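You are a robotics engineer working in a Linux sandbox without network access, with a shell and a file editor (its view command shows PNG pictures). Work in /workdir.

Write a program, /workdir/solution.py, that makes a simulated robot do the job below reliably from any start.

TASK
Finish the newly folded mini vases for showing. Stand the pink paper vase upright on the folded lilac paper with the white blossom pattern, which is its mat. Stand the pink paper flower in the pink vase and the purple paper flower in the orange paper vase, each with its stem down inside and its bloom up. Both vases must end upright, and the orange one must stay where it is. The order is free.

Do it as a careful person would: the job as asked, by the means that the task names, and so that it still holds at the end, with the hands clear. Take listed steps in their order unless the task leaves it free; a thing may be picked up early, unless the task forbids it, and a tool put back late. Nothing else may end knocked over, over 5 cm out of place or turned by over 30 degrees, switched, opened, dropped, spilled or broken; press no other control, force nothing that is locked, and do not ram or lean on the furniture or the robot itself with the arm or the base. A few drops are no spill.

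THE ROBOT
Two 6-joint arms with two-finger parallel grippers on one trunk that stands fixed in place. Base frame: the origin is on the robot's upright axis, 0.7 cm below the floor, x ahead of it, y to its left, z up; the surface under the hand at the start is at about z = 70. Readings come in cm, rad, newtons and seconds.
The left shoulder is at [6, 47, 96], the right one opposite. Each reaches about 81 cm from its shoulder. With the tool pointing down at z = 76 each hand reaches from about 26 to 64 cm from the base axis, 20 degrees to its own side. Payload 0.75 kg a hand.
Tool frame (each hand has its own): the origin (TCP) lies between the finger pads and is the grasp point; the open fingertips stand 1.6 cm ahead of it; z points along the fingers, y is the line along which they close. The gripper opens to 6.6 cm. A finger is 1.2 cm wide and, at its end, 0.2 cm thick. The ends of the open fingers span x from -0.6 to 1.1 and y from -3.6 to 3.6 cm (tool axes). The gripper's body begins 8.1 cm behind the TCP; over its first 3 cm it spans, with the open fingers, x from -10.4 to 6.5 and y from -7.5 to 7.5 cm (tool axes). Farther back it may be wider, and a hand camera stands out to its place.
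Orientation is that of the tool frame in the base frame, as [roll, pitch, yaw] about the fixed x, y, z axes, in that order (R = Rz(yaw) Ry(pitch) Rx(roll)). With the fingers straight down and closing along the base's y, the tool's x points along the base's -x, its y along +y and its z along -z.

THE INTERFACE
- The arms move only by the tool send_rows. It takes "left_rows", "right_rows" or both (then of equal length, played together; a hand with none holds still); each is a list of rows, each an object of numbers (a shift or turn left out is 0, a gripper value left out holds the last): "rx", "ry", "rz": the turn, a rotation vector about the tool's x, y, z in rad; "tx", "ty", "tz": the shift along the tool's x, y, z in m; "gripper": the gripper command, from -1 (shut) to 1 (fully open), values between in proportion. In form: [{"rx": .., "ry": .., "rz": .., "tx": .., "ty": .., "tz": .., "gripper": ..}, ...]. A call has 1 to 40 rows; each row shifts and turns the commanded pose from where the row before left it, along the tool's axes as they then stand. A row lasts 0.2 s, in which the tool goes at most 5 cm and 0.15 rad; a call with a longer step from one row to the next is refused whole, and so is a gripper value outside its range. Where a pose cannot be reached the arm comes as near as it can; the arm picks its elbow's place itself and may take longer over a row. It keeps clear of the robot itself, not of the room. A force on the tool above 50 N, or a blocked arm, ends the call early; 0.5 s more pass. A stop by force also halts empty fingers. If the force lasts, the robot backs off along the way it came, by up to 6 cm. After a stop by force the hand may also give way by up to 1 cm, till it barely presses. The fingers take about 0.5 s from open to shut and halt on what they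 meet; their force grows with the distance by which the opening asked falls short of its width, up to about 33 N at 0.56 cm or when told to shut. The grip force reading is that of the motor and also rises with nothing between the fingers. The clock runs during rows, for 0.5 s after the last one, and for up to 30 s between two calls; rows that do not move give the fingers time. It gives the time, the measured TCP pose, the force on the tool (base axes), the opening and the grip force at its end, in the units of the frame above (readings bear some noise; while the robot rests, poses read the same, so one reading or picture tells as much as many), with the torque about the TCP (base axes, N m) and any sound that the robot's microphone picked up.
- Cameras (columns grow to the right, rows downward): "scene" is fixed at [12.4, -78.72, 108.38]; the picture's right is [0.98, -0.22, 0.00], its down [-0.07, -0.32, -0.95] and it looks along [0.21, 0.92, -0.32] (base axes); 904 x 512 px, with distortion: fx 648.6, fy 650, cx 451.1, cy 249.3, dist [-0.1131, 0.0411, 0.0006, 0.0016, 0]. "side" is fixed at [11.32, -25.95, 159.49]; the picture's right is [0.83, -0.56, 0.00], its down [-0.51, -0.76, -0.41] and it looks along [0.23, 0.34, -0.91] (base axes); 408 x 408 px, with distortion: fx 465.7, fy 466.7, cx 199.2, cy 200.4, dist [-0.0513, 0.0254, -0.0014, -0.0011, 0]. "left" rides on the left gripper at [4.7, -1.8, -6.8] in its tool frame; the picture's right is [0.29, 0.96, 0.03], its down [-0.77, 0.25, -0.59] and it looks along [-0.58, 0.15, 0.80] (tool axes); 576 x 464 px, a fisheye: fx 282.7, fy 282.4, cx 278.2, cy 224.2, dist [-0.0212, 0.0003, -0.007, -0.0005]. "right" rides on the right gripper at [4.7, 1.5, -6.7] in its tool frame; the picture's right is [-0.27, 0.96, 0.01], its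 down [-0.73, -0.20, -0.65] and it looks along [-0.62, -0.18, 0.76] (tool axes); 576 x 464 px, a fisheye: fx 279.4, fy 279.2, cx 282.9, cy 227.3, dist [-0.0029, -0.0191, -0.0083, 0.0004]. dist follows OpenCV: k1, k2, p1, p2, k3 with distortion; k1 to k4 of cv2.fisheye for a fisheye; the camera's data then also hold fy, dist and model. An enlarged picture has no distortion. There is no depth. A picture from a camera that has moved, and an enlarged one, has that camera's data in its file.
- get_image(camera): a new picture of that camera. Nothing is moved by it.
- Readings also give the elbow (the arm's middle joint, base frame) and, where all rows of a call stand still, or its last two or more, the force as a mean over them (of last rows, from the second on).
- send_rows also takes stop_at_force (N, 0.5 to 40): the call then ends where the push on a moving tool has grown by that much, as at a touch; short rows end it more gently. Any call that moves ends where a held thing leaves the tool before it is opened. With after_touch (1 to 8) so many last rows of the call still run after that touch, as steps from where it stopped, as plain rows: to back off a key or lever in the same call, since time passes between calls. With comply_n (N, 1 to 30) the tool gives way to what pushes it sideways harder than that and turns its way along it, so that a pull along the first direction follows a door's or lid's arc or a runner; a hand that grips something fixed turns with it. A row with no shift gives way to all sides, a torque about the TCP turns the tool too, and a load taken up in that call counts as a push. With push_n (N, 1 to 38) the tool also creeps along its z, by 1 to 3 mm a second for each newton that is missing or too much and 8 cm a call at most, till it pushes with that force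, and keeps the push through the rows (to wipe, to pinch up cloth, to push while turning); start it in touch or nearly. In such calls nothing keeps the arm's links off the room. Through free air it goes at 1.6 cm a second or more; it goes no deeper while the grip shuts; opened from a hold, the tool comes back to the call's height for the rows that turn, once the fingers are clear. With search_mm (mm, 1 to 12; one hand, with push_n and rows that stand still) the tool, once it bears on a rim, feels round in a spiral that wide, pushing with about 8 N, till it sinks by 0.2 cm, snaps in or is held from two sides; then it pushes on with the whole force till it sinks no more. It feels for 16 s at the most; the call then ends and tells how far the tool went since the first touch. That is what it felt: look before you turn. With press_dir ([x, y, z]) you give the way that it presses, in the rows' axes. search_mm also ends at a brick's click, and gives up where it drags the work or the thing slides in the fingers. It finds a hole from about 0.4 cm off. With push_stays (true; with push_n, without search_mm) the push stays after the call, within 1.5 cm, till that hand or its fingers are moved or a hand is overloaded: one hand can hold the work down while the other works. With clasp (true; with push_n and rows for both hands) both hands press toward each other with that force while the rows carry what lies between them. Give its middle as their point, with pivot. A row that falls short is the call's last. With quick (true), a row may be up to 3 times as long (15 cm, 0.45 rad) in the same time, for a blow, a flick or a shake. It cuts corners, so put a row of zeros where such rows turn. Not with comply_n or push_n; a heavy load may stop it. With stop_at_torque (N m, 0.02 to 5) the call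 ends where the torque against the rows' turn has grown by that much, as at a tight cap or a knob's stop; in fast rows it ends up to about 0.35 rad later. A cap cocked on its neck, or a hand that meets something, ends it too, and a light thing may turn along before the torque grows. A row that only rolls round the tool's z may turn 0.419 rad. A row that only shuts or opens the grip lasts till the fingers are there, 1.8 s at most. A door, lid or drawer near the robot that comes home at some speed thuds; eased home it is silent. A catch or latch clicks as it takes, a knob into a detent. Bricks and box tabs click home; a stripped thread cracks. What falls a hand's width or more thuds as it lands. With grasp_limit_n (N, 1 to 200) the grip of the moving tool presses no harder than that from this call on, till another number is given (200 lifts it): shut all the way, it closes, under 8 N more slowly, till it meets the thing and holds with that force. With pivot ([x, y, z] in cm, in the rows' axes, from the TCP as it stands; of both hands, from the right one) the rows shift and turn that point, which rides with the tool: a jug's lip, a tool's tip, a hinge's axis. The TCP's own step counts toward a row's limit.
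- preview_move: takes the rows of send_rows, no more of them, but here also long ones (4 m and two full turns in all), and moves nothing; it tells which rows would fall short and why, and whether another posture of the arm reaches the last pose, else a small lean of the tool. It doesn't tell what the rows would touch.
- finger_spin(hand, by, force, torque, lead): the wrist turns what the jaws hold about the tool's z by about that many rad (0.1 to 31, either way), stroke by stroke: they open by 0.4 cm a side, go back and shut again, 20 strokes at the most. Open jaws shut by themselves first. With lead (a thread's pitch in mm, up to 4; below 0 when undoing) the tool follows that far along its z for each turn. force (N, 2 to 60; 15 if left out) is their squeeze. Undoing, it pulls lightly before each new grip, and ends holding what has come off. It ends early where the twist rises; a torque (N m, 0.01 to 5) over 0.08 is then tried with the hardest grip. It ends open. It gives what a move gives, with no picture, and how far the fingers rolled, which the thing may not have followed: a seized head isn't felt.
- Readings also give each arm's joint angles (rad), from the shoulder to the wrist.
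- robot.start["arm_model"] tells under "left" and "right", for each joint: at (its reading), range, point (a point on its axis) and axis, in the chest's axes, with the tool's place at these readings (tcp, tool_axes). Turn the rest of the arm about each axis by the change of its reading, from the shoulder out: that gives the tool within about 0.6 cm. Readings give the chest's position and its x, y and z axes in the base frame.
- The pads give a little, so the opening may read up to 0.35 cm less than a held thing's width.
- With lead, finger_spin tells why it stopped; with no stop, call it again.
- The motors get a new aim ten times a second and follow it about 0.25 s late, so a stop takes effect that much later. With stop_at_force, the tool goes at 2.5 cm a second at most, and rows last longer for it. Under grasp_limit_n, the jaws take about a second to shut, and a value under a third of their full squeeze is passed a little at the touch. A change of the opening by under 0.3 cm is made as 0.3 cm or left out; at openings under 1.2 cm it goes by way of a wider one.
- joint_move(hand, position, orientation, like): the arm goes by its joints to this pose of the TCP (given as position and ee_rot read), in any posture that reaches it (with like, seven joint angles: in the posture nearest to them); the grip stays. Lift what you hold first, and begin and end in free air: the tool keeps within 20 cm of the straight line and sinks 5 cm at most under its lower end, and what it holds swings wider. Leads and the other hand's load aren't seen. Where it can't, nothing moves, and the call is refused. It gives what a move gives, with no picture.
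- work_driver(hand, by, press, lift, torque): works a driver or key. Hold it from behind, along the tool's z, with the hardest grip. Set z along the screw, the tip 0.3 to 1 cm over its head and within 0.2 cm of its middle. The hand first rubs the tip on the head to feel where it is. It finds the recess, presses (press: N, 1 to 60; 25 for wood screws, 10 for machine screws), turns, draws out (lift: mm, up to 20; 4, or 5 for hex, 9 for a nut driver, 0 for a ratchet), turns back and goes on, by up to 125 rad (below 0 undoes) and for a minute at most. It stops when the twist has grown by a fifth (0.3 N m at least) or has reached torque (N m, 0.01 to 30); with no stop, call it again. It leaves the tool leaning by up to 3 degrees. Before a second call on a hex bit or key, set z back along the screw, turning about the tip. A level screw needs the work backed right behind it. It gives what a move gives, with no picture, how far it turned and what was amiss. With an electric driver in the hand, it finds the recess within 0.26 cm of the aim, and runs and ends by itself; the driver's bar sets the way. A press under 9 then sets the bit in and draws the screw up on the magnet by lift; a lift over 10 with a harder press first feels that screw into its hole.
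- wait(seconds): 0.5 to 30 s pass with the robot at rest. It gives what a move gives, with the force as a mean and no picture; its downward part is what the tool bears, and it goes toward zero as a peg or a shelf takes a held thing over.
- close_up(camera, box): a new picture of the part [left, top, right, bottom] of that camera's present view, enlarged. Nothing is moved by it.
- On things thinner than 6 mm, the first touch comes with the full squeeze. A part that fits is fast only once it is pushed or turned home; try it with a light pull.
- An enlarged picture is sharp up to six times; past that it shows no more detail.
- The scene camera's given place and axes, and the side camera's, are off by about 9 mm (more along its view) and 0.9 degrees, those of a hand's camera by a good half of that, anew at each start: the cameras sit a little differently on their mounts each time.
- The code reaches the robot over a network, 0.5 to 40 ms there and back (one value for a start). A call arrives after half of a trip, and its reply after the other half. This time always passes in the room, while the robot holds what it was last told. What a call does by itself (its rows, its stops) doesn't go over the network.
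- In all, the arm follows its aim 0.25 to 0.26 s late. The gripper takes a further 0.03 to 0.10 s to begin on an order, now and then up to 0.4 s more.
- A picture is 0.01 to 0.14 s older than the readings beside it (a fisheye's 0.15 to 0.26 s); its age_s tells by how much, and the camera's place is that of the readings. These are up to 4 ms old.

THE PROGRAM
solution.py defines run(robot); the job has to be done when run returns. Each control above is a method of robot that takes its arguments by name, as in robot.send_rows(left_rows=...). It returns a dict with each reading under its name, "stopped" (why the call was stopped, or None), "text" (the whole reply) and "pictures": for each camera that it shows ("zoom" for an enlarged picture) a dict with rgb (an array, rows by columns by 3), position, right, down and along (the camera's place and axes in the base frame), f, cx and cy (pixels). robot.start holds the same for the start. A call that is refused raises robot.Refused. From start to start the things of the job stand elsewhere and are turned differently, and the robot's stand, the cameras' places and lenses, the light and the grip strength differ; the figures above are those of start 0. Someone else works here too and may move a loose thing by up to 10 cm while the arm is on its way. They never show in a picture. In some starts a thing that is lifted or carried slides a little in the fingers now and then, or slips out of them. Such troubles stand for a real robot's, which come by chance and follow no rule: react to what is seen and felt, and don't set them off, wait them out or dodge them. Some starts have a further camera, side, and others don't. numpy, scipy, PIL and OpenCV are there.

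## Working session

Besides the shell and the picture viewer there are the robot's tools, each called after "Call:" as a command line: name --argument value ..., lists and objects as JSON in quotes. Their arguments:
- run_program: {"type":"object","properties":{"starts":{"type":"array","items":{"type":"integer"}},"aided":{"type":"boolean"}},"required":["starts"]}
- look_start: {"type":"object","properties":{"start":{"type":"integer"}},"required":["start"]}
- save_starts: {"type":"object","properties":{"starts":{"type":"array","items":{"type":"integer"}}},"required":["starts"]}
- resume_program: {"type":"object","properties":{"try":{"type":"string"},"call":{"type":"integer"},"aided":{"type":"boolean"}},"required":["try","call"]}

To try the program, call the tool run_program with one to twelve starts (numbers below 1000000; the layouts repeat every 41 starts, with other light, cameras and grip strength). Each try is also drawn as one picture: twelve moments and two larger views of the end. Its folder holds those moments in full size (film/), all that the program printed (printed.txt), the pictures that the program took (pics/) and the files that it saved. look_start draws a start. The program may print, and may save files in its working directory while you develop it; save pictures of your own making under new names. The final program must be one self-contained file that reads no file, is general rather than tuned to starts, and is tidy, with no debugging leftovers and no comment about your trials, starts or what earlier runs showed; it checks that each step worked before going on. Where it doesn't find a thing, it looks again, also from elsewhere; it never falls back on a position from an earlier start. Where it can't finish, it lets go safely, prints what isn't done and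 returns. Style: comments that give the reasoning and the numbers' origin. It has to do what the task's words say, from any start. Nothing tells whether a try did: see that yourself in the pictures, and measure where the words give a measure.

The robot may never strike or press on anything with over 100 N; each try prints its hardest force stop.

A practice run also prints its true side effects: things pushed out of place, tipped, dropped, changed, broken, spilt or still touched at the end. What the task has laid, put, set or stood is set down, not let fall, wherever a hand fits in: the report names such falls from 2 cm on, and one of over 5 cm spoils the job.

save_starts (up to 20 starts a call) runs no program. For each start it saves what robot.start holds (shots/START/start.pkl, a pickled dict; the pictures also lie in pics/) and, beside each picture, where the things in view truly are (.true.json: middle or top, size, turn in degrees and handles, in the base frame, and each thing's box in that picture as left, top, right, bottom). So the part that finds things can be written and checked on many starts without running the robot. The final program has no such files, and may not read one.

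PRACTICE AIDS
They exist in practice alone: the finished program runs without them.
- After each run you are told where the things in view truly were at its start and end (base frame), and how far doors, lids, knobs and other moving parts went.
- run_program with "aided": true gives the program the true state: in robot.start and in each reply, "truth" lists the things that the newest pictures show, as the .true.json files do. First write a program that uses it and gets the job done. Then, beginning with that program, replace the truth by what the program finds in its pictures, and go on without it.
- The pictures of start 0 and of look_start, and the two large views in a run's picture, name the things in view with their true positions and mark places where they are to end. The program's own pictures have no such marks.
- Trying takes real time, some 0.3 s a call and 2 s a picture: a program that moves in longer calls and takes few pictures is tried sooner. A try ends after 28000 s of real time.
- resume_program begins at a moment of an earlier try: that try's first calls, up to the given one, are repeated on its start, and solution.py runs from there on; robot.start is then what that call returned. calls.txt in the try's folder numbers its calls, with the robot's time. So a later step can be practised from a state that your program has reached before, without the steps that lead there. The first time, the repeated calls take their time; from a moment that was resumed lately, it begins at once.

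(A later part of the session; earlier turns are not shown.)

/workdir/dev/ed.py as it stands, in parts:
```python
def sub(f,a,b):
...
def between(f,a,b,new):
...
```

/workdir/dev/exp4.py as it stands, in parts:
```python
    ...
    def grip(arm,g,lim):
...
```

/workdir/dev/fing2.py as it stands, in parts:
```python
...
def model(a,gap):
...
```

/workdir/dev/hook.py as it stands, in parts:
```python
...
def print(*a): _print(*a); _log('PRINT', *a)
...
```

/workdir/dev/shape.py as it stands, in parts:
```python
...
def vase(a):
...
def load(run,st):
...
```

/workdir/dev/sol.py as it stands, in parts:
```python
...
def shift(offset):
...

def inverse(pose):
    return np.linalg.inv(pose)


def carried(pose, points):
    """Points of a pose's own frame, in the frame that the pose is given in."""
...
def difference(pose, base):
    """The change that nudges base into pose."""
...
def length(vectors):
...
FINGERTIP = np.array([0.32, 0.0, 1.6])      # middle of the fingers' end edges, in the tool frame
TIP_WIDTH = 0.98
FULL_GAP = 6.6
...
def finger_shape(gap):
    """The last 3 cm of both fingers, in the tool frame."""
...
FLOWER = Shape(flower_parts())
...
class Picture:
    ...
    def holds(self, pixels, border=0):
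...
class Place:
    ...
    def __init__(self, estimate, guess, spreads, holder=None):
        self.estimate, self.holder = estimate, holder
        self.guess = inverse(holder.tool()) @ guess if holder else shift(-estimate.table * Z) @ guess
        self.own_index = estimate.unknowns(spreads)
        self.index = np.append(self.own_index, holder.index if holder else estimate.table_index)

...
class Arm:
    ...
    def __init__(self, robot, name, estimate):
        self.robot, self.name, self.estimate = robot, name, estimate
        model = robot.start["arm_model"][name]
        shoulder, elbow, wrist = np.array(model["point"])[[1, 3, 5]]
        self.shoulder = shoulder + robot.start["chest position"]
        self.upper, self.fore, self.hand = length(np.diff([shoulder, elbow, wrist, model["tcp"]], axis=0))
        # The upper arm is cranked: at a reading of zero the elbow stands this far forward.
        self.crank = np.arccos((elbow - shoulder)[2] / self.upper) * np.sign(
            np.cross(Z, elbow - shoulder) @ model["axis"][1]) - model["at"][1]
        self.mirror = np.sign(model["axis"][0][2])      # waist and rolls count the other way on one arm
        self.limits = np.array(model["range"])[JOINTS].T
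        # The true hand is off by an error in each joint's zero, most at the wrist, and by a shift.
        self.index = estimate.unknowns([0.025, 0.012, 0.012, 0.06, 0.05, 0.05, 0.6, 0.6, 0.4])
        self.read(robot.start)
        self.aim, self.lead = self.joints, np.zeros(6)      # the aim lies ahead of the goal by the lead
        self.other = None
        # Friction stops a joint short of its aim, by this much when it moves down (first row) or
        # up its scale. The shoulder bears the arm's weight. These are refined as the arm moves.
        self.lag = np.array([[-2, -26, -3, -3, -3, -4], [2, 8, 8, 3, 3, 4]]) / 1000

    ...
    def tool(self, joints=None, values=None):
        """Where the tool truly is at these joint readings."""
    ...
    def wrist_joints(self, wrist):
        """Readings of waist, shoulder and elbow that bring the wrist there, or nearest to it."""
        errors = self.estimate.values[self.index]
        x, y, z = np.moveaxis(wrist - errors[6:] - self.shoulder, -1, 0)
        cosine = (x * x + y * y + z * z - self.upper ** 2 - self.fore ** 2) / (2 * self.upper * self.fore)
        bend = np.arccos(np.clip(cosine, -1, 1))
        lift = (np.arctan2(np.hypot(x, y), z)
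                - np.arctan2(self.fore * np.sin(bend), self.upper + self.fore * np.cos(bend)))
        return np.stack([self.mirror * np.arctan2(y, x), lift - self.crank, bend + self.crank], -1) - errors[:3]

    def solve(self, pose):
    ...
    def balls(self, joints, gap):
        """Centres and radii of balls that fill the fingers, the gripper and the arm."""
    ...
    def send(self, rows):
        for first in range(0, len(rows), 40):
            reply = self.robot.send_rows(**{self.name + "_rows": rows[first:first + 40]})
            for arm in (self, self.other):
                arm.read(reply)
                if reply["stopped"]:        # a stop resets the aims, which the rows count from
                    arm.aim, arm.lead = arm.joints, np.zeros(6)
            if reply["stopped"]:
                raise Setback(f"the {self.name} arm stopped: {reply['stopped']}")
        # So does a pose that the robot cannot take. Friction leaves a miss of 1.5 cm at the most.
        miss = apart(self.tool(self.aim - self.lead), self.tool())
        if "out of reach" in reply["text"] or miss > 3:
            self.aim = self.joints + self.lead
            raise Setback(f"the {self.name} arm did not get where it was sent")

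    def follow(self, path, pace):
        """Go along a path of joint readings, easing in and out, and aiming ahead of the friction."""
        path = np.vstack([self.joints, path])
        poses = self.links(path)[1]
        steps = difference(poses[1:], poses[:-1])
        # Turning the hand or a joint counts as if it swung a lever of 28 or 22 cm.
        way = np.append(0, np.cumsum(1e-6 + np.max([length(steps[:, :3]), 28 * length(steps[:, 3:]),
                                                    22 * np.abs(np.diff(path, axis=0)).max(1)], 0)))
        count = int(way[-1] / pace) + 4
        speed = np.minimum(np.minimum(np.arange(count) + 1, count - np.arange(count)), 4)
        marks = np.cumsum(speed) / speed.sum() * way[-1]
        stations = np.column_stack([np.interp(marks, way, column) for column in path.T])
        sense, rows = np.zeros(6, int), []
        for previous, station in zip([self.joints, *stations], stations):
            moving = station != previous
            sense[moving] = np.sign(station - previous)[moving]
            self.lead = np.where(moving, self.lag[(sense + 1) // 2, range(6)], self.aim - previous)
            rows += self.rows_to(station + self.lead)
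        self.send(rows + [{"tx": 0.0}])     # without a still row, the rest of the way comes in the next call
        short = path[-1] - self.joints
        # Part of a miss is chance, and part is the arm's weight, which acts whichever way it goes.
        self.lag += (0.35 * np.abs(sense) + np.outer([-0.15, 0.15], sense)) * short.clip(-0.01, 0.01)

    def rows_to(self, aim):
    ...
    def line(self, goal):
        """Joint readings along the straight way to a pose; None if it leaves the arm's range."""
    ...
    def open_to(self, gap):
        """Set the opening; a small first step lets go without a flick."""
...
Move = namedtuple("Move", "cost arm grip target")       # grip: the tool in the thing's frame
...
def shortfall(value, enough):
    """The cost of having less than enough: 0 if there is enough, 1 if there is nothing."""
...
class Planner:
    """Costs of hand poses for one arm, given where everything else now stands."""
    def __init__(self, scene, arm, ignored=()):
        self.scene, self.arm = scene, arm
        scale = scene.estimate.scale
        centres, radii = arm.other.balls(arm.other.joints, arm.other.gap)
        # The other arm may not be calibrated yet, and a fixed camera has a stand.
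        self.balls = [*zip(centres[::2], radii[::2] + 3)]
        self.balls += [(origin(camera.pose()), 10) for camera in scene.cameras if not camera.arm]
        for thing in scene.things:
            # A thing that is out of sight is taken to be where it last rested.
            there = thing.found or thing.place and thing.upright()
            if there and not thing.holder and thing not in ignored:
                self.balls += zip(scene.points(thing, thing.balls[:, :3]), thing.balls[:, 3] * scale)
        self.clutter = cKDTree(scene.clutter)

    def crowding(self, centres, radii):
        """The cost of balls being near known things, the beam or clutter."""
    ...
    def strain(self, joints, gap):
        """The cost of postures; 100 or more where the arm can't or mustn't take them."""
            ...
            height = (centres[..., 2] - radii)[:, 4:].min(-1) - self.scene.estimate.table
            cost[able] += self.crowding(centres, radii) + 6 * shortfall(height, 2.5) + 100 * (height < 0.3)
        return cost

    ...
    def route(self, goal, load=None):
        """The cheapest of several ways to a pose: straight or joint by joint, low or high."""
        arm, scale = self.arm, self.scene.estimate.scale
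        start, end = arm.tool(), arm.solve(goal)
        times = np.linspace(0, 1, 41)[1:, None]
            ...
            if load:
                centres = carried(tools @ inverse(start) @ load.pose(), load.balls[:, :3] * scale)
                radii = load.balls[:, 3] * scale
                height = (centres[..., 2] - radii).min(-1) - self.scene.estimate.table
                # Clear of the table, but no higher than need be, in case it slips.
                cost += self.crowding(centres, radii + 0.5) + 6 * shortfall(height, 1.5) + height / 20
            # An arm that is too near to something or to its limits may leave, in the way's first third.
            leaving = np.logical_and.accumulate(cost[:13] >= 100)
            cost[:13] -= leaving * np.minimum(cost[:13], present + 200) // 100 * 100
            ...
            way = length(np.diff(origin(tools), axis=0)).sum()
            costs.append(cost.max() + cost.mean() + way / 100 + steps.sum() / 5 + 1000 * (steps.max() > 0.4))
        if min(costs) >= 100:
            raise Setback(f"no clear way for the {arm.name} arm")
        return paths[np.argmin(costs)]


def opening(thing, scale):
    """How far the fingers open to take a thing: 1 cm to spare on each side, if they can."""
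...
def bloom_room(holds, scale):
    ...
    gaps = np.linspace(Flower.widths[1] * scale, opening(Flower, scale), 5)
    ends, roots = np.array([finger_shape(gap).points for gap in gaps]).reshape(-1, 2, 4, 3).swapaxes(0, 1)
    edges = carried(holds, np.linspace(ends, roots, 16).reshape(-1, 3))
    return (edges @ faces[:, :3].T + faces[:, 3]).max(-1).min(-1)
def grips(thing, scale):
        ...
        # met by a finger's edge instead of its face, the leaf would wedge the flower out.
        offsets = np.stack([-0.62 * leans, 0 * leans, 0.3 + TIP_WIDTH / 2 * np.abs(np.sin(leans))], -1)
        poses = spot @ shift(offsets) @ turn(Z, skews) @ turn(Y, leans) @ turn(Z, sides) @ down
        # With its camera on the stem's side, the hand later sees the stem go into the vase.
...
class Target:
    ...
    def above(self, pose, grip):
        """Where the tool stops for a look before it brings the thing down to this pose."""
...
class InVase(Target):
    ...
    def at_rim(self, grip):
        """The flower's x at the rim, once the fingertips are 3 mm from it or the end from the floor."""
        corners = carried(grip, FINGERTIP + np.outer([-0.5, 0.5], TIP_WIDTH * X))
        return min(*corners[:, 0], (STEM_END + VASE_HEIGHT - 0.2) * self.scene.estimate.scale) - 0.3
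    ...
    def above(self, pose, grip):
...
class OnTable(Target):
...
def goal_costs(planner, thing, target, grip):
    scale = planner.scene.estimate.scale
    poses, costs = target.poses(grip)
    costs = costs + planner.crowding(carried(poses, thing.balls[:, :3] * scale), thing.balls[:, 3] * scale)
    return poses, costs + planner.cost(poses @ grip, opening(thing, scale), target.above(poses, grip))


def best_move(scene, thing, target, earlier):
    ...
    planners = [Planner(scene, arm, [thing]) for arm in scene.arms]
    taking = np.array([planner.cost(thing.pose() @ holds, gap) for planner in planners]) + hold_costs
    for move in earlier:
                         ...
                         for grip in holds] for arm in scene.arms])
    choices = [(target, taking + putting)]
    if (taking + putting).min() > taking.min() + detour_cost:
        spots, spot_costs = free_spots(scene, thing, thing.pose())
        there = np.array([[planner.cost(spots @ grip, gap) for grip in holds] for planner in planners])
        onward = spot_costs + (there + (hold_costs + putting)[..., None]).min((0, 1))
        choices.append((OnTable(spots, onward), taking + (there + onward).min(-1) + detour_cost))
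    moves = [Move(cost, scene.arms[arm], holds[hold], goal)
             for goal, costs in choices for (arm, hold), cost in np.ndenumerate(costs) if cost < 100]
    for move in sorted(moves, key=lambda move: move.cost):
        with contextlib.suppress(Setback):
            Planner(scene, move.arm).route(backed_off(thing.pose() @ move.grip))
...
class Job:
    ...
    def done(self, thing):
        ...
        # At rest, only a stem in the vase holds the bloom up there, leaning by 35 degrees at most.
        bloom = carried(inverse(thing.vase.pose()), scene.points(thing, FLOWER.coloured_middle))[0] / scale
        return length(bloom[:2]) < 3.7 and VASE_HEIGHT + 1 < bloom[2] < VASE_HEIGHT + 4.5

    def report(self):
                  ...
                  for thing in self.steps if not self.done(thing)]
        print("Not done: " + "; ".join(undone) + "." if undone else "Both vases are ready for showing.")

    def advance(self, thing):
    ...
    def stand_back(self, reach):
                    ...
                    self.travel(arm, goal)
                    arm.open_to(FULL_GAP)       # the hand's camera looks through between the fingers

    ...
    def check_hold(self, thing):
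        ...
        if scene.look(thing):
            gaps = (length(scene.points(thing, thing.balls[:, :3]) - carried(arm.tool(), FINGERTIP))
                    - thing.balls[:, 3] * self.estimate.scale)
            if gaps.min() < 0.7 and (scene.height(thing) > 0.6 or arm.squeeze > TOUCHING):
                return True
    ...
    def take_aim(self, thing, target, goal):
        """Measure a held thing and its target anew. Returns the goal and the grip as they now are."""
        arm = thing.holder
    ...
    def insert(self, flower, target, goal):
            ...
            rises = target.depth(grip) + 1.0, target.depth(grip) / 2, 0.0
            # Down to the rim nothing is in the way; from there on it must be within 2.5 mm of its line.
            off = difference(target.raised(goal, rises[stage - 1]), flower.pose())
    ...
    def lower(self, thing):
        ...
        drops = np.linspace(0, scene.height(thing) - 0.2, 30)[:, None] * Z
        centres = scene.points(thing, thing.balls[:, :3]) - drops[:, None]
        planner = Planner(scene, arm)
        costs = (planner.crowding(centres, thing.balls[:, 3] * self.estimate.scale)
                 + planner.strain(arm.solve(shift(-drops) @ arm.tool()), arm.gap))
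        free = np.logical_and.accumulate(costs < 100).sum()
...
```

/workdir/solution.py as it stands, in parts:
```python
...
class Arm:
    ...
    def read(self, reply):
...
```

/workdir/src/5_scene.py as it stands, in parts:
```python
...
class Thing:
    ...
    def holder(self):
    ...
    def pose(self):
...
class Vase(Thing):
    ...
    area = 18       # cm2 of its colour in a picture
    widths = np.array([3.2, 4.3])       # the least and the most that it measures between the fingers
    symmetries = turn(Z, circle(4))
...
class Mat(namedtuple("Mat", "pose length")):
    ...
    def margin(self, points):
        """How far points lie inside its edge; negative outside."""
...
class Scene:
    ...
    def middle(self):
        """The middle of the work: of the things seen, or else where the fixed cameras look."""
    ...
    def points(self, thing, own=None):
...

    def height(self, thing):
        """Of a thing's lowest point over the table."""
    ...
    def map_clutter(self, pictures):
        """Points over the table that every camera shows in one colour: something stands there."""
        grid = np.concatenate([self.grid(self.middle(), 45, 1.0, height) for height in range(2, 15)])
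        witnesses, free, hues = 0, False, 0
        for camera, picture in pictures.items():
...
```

```bash
cd /workdir && PYTHONPATH=dev python - <<'EOF'
from ed import *
sub('1_geometry.py','def inverse(pose):','''def heading(pose):
    return np.arctan2(pose[1, 0], pose[0, 0])


def inverse(pose):''')
sub('3_estimate.py','        self.guess = inverse(holder.tool()) @ guess if holder else shift(-estimate.table * Z) @ guess\n',
 '        self.guess = inverse(holder.tool() if holder else shift(estimate.table * Z)) @ guess\n')
A='4_arm.py'
sub(A,'''        self.upper, self.fore, self.hand = length(np.diff([shoulder, elbow, wrist, model["tcp"]], axis=0))
''','''        self.upper, self.fore = length(elbow - shoulder), length(wrist - elbow)
        self.hand = length(model["tcp"] - wrist)
''')
sub(A,'''        self.mirror = np.sign(model["axis"][0][2])      # waist and rolls count the other way on one arm
''','''        # The waist and the rolls count the other way round on one arm.
        self.mirror = np.sign(model["axis"][0][2])
''')
sub(A,'''        self.aim, self.lead = self.joints, np.zeros(6)      # the aim lies ahead of the goal by the lead
''','''        self.aim = self.joints
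        self.lead = np.zeros(6)     # how far the aim lies ahead of the goal
''')
sub(A,'''        cosine = (x * x + y * y + z * z - self.upper ** 2 - self.fore ** 2) / (2 * self.upper * self.fore)
        bend = np.arccos(np.clip(cosine, -1, 1))
''','''        excess = x * x + y * y + z * z - self.upper ** 2 - self.fore ** 2
        bend = np.arccos(np.clip(excess / (2 * self.upper * self.fore), -1, 1))
''')
sub(A,'''        return np.stack([self.mirror * np.arctan2(y, x), lift - self.crank, bend + self.crank], -1) - errors[:3]
''','''        waist = self.mirror * np.arctan2(y, x)
        return np.stack([waist, lift - self.crank, bend + self.crank], -1) - errors[:3]
''')
sub(A,'''        way = np.append(0, np.cumsum(1e-6 + np.max([length(steps[:, :3]), 28 * length(steps[:, 3:]),
                                                    22 * np.abs(np.diff(path, axis=0)).max(1)], 0)))
''','''        swings = 22 * np.abs(np.diff(path, axis=0)).max(1)
        strides = np.max([length(steps[:, :3]), 28 * length(steps[:, 3:]), swings], 0)
        way = np.append(0, np.cumsum(strides + 1e-6))
''')
sub(A,'''        self.send(rows + [{"tx": 0.0}])     # without a still row, the rest of the way comes in the next call
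''','''        # Without a still row at the end, the rest of the way would come in the next call.
        self.send(rows + [{"tx": 0.0}])
''')
sub(A,'''        # Part of a miss is chance, and part is the arm's weight, which acts whichever way it goes.
        self.lag += (0.35 * np.abs(sense) + np.outer([-0.15, 0.15], sense)) * short.clip(-0.01, 0.01)
''','''        # Part of a miss is chance, and part is the arm's weight, which acts whichever way it goes.
        self.lag += (0.35 * np.abs(sense) + np.outer([-0.15, 0.15], sense)) * short
''')
sub(A,'        short = path[-1] - self.joints\n','        short = (path[-1] - self.joints).clip(-0.01, 0.01)\n')
sub(A,'easing in and out, and aiming ahead of the friction.','easing in and out and aiming ahead of the friction.')
S='5_scene.py'
sub(S,'# the least and the most that it measures between the fingers','# the least and the most it measures between the fingers')
sub(S,'''        grid = np.concatenate([self.grid(self.middle(), 45, 1.0, height) for height in range(2, 15)])
''','''        middle = self.middle()
        grid = np.concatenate([self.grid(middle, 45, 1.0, height) for height in range(2, 15)])
''')
P='6_plan.py'
sub(P,'''                self.balls += zip(scene.points(thing, thing.balls[:, :3]), thing.balls[:, 3] * scale)
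''','''                self.balls += zip(*scene.balls(thing))
''')
sub(P,'''        scale = scene.estimate.scale
        centres, radii = arm.other.balls''','''        centres, radii = arm.other.balls''')
sub(S,'''    def height(self, thing):''','''    def balls(self, thing, poses=None):
        """Centres and radii of the balls that fill a thing, where it is or at these poses."""
        own = thing.balls * self.estimate.scale
        return carried(thing.pose() if poses is None else poses, own[:, :3]), own[:, 3]

    def height(self, thing):''')
sub(P,'''            cost[able] += self.crowding(centres, radii) + 6 * shortfall(height, 2.5) + 100 * (height < 0.3)
''','''            cost[able] += (self.crowding(centres, radii)
                           + 6 * shortfall(height, 2.5) + 100 * (height < 0.3))
''')
sub(P,'''        arm, scale = self.arm, self.scene.estimate.scale
''','''        arm = self.arm
''')
sub(P,'''                centres = carried(tools @ inverse(start) @ load.pose(), load.balls[:, :3] * scale)
                radii = load.balls[:, 3] * scale
''','''                centres, radii = self.scene.balls(load, tools @ inverse(start) @ load.pose())
''')
sub(P,'''                cost += self.crowding(centres, radii + 0.5) + 6 * shortfall(height, 1.5) + height / 20
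            # An arm that is too near to something or to its limits may leave, in the way's first third.
''','''                cost += 6 * shortfall(height, 1.5) + height / 20
                cost += self.crowding(centres, radii + 0.5)
            # An arm too near to something or to its limits may leave, in the way's first third.
''')
sub(P,'''            costs.append(cost.max() + cost.mean() + way / 100 + steps.sum() / 5 + 1000 * (steps.max() > 0.4))
''','''            costs.append(cost.max() + cost.mean() + way / 100
                         + steps.sum() / 5 + 1000 * (steps.max() > 0.4))
''')
sub(P,'''    ends, roots = np.array([finger_shape(gap).points for gap in gaps]).reshape(-1, 2, 4, 3).swapaxes(0, 1)
''','''    corners = np.array([finger_shape(gap).points for gap in gaps])
    ends, roots = corners.reshape(-1, 2, 4, 3).swapaxes(0, 1)
''')
sub(P,'''        offsets = np.stack([-0.62 * leans, 0 * leans, 0.3 + TIP_WIDTH / 2 * np.abs(np.sin(leans))], -1)
''','''        heights = 0.3 + TIP_WIDTH / 2 * np.abs(np.sin(leans))
        offsets = np.stack([-0.62 * leans, 0 * leans, heights], -1)
''')
sub(P,'''        """The flower's x at the rim, once the fingertips are 3 mm from it or the end from the floor."""
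''','''        """The flower's x at the rim, once the fingertips are within 3 mm of the rim or the stem's
        end within 3 mm of the vase's floor."""
''')
sub(P,'''    scale = scene.estimate.scale
    centres, radii = carried(poses, thing.balls[:, :3] * scale), thing.balls[:, 3] * scale + 1
    costs = Planner(scene, thing.holder or scene.arms[0], [thing]).crowding(centres, radii)
    if scene.mat:
        costs += 5 * (scene.mat.margin(centres) + radii > 0).any(-1)
''','''    centres, radii = scene.balls(thing, poses)
    costs = Planner(scene, thing.holder or scene.arms[0], [thing]).crowding(centres, radii + 1)
    if scene.mat:
        costs += 5 * (scene.mat.margin(centres) + radii + 1 > 0).any(-1)
''')
sub(P,'''    scale = planner.scene.estimate.scale
    poses, costs = target.poses(grip)
    costs = costs + planner.crowding(carried(poses, thing.balls[:, :3] * scale), thing.balls[:, 3] * scale)
    return poses, costs + planner.cost(poses @ grip, opening(thing, scale), target.above(poses, grip))
''','''    """The poses that a target offers, and the cost of bringing a thing to each in this grip."""
    gap = opening(thing, planner.scene.estimate.scale)
    poses, costs = target.poses(grip)
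    costs = costs + planner.crowding(*planner.scene.balls(thing, poses))
    return poses, costs + planner.cost(poses @ grip, gap, target.above(poses, grip))
''')
between(P,'    taking = np.array([planner.cost(','    choices = [(target','''    taking = hold_costs + [planner.cost(thing.pose() @ holds, gap) for planner in planners]
    for move in earlier:
        likeness = shortfall(length(difference(holds, move.grip)), 0.6)
        taking[scene.arms.index(move.arm)] += 2.5 * likeness
    placers = [Planner(scene, arm, [thing, target.vase]) for arm in scene.arms]
    putting = np.array([[goal_costs(placer, thing, target, grip)[1].min() for grip in holds]
                        for placer in placers])
''')
between(P,'        there = np.array([[planner','    for move in sorted(moves','''        there = np.array([[planner.cost(spots @ grip, gap) for grip in holds]
                          for planner in planners])
        onward = spot_costs + (there + (hold_costs + putting)[..., None]).min((0, 1))
        choices.append((OnTable(spots, onward), taking + (there + onward).min(-1) + detour_cost))
    moves = [Move(cost, scene.arms[arm], holds[hold], goal) for goal, costs in choices
             for (arm, hold), cost in np.ndenumerate(costs) if cost < 100]
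''')
J='7_job.py'
sub(J,'''        bloom = carried(inverse(thing.vase.pose()), scene.points(thing, FLOWER.coloured_middle))[0] / scale
''','''        in_vase = inverse(thing.vase.pose()) @ thing.pose()
        bloom = carried(in_vase, FLOWER.coloured_middle * scale)[0] / scale
''')
sub(J,'''        print("Not done: " + "; ".join(undone) + "." if undone else "Both vases are ready for showing.")
''','''        print(f"Not done: {'; '.join(undone)}." if undone else "Both vases are ready for showing.")
''')
sub(J,"arm.open_to(FULL_GAP)       # the hand's camera looks through between the fingers","arm.open_to(FULL_GAP)       # its camera looks through between the fingers")
sub(J,'''            gaps = (length(scene.points(thing, thing.balls[:, :3]) - carried(arm.tool(), FINGERTIP))
                    - thing.balls[:, 3] * self.estimate.scale)
''','''            centres, radii = scene.balls(thing)
            gaps = length(centres - carried(arm.tool(), FINGERTIP)) - radii
''')
sub(J,'Measure a held thing and its target anew. Returns the goal and the grip as they now are.','Measure a held thing and its target anew; return the goal and grip as they now are.')
sub(J,'''# Down to the rim nothing is in the way; from there on it must be within 2.5 mm of its line.''','''# Down to the rim nothing is in the way; from there it must be within 2.5 mm of line.''')
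sub(J,'''        centres = scene.points(thing, thing.balls[:, :3]) - drops[:, None]
        planner = Planner(scene, arm)
        costs = (planner.crowding(centres, thing.balls[:, 3] * self.estimate.scale)
''','''        planner = Planner(scene, arm)
        costs = (planner.crowding(*scene.balls(thing, shift(-drops) @ thing.pose()))
''')
EOF
awk 'length>100{print FILENAME":"FNR": "$0}' src/*.py; sed -n 110,208p src/2_vision.py; dev/mk.sh; python -m pyflakes solution.py 2>&1 | head; python dev/plan0.py 0 4 8 21 24 25 31; cp dev/sol.py /tmp/new.py; cat src_045/*.py > dev/sol.py;  python dev/plan0.py 0 4 8 21 24 25 31; cp /tmp/new.py dev/sol.py
```

```text
src/2_vision.py:136:             hull = index[cv2.convexHull(corners[index].astype(np.float32), returnPoints=False)[:, 0]]
        hidden = cv2.resize(picture.mask("robot"), size, interpolation=cv2.INTER_AREA)
        score = 0
        for name in sorted({name for _, name in self.parts} - {"mouth"}):
            area = np.zeros(size[::-1] + 2 * pad, np.float32)
            for index, mask in self.parts:
                if mask == name:
                    paint_hull(area, pixels[index])
            ring = cv2.dilate(area, np.ones((7, 7))) - area
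            found = cv2.resize(picture.mask(name), size, interpolation=cv2.INTER_AREA)
            # Its colour inside counts for it, any other against it; the robot's black is neutral.
            inside = found - 0.5 * np.clip(1 - found - hidden, 0, 1)
            score = (score + cv2.matchTemplate(area, inside, cv2.TM_CCORR)
                     - 0.6 * cv2.matchTemplate(ring, found, cv2.TM_CCORR))
        row, column = np.unravel_index(score.argmax(), score.shape)
        offset = np.array([pad - column, pad - row, 0]) / zoom / density
        return score.max() / zoom ** 2, shift(offset) @ pose

    def outline(self, pose):
        """Points every 1.5 mm round the outline: own place, outward normal in the picture, mask."""
        picture = self.picture
        corners = picture.project(self.points(pose))
        covered = np.zeros(picture.size[::-1], np.uint8)
        edges = []
        for index, mask in self.parts:
            if mask == "mouth" and inverse(pose)[2, 3] < VASE_HEIGHT * self.scale:
                continue        # hidden from a camera that is lower than the rim
            hull = index[cv2.convexHull(corners[index].astype(np.float32), returnPoints=False)[:, 0]]
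            edges += [(a, b, mask) for a, b in zip(hull, np.roll(hull, -1))]
            if mask != "mouth":
                paint_hull(covered, corners[hull])
        first, last, masks = map(np.array, zip(*edges))
        along = corners[last] - corners[first]
        counts = np.round(length(along) / (0.15 * self.pixels_per_cm(pose))).clip(0, 60).astype(int)
        edge = np.repeat(np.arange(len(edges)), counts)
        share = np.concatenate([(np.arange(n) + 0.5) / max(n, 1) for n in counts])[:, None]
        own = self.shape.points[first[edge]] * (1 - share) + self.shape.points[last[edge]] * share
        normals = unit(along[edge, ::-1] * (1, -1))
        beside = np.round(picture.project(carried(pose, own * self.scale)) + 2 * normals)
        column, row = beside.clip(0, picture.size - 1).astype(int).T
        free = (covered[row, column] == 0) | (masks[edge] == "mouth") | ~picture.holds(beside)
        keep = free & self.shape.shows(own)
        return own[keep] * self.scale, normals[keep], masks[edge][keep]

    def edges_near(self, pixels, normals, masks, reach):
        """Along each normal, where the mask ends: that pixel, whether it does, whether in view."""
        steps = np.arange(-17, 18) * max(reach / 14, 0.7)
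        lines = pixels[:, None] + steps[:, None] * normals[:, None]
        profile = np.zeros(lines.shape[:2], np.float32)
        for name in set(masks):
            profile[masks == name] = sampled(self.picture.mask(name), lines[masks == name])
        robot = sampled(self.picture.mask("robot"), lines) * (masks != "finger")[:, None]
        between = ((steps[1:] + steps[:-1]) / 2).astype(np.float32)
        window = np.array([[0.5, 0.9, 1, 0.9, 0.5]], np.float32)
        drop = cv2.filter2D(-np.diff(profile), -1, window)
        moment = cv2.filter2D(-np.diff(profile) * between, -1, window)
        best = (drop * np.exp(-0.5 * (between / max(reach, 2)) ** 2))[:, 2:-3].argmax(1) + 2
        each = np.arange(len(best))
        offset = moment[each, best] / np.maximum(drop[each, best], 1e-3)
        inside = self.picture.holds(pixels, border=3)
        # An edge against the robot may be the robot's own, so it is left out.
        found = inside & (drop[each, best] > 0.45) & (robot[each, best + 3] < 0.5)
        return pixels + offset[:, None] * normals, found, inside & (robot[:, 20] < 0.5)

    def refine(self, guess):
        """Pull the outline onto the edges, searching ever less far; None if it finds too few."""
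        pose = guess
        # A weak pull to the guess steadies what one view cannot tell: depth and tilt.
        leash = 1 / np.array([2, 2, 1 + 0.1 * guess[2, 3], 0.15, 0.15, 0.15]) ** 2
        for reach in (0.6, 0.5, 0.4, 0.3, 0.2, 0.15, 0.1, 0.1):
            own, normals, masks = self.outline(pose)
            if len(own) < 20:
                return None
            density = self.pixels_per_cm(pose)
            pixels = self.picture.project(carried(pose, own))
            edges, found, in_view = self.edges_near(pixels, normals, masks, reach * density)
            if found.sum() < 20:
                return None
            noise = max(0.05, reach / 2, 1 / density)
            for _ in range(3):
                points = carried(pose, own)
                pixels = self.picture.project(points)
                miss = ((edges - pixels) * normals).sum(1) / density
                moved = self.picture.project(points + 0.01 * np.eye(3)[:, None]) - pixels
                slope = (moved * normals).sum(2).T / 0.01 / density
                slope = np.hstack([slope, np.cross(points - origin(pose), slope)])
                weight = found / (noise ** 2 + 2 * miss ** 2)
                information = slope.T @ (slope * weight[:, None])
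                pull = slope.T @ (weight * miss) - leash * difference(pose, guess)
                pose = nudged(pose, np.linalg.solve(information + np.diag(leash), pull))
        good = (found & (np.abs(miss) < max(0.07, 1 / density))).sum()
        return Fit(pose, information, good / len(own), good / max((in_view | found).sum(), 1))

    def best(self, guesses, slack):
        """The best fit from the few guesses that cover the colours best, or None."""
        slid = sorted((self.slide(guess, slack) for guess in guesses), key=lambda pair: -pair[0])
        fits = [self.refine(pose) for score, pose in slid[:3] if score > 0]
        return max((fit for fit in fits if fit), key=lambda fit: fit.seen, default=None)


1625 dev/sol.py
python3.13: No module named pyflakes
0 mat 1.4 | r 4.4 | r 1.4 a20 | l 4.3 a20 |
4 mat 1.4 | r 0.0 | rT 4.0 a-25 | l 0.9 a20 |
8 mat 0.6 | r 1.5 | r 0.3 a28 | r 1.6 a20 |
21 mat 0.3 | l 0.5 | rT 4.5 a-25 | l 12.2 a25 |
24 mat 1.3 | r 0.9 | r 0.2 a20 | rT 7.5 a-40 |
25 mat 1.3 | r 0.1 | r 3.5 a20 | ?
31 mat 3.7 | l 0.1 | lT 5.6 a-40 | l 1.3 a12 |
0 mat 1.7 | r 4.4 | r 1.4 a20 | l 4.3 a20 |
4 mat 0.9 | r 0.0 | rT 4.0 a-25 | l 0.9 a20 |
8 mat 0.8 | r 1.5 | r 0.3 a28 | r 1.6 a20 |
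21 mat 0.6 | l 0.5 | rT 4.5 a-25 | l 12.2 a25 |
24 mat 1.4 | r 0.9 | r 0.2 a20 | rT 7.5 a-40 |
25 mat 1.3 | r 0.1 | r 3.5 a20 | ?
31 mat 3.7 | l 0.1 | lT 5.6 a-40 | l 1.3 a12 |
```

```bash
cd /workdir && PYTHONPATH=dev python - <<'EOF'
from ed import *
sub('2_vision.py','cv2.convexHull(corners[index].astype(np.float32), returnPoints','cv2.convexHull(np.float32(corners[index]), returnPoints')
EOF
dev/mk.sh; cat > dev/lint.py <<'EOF'
import symtable, builtins, ast, re
src=open('/workdir/solution.py').read(); top=symtable.symtable(src,'s','exec')
defined={s.get_name() for s in top.get_symbols() if s.is_assigned() or s.is_imported() or s.is_namespace()}|set(dir(builtins))
def walk(t):
    for s in t.get_symbols():
        if s.is_global() and s.is_referenced() and s.get_name() not in defined: print('undefined',t.get_name(),s.get_name())
    for c in t.get_children(): walk(c)
walk(top)
tree=ast.parse(src)
for f in ast.walk(tree):
    if isinstance(f,ast.FunctionDef):
        st={n.id for n in ast.walk(f) if isinstance(n,ast.Name) and isinstance(n.ctx,ast.Store)}; ld={n.id for n in ast.walk(f) if isinstance(n,ast.Name) and isinstance(n.ctx,ast.Load)}
        if st-ld-{'_'}: print('unused',f.name,st-ld)
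        if len(re.findall(r'\b'+f.name+r'\b',src))<2: print('uncalled',f.name)
for n in defined-set(dir(builtins)):
    if len(re.findall(r'\b'+n+r'\b',src))<2: print('unused global',n)
print('long',sum(len(l)>100 for l in src.split('\n')), 'truth' in src, 'open(' in src)
EOF
python dev/lint.py; cp -r src src_047
```

```text
1625 dev/sol.py
uncalled run
unused global run
long 0 False False
```

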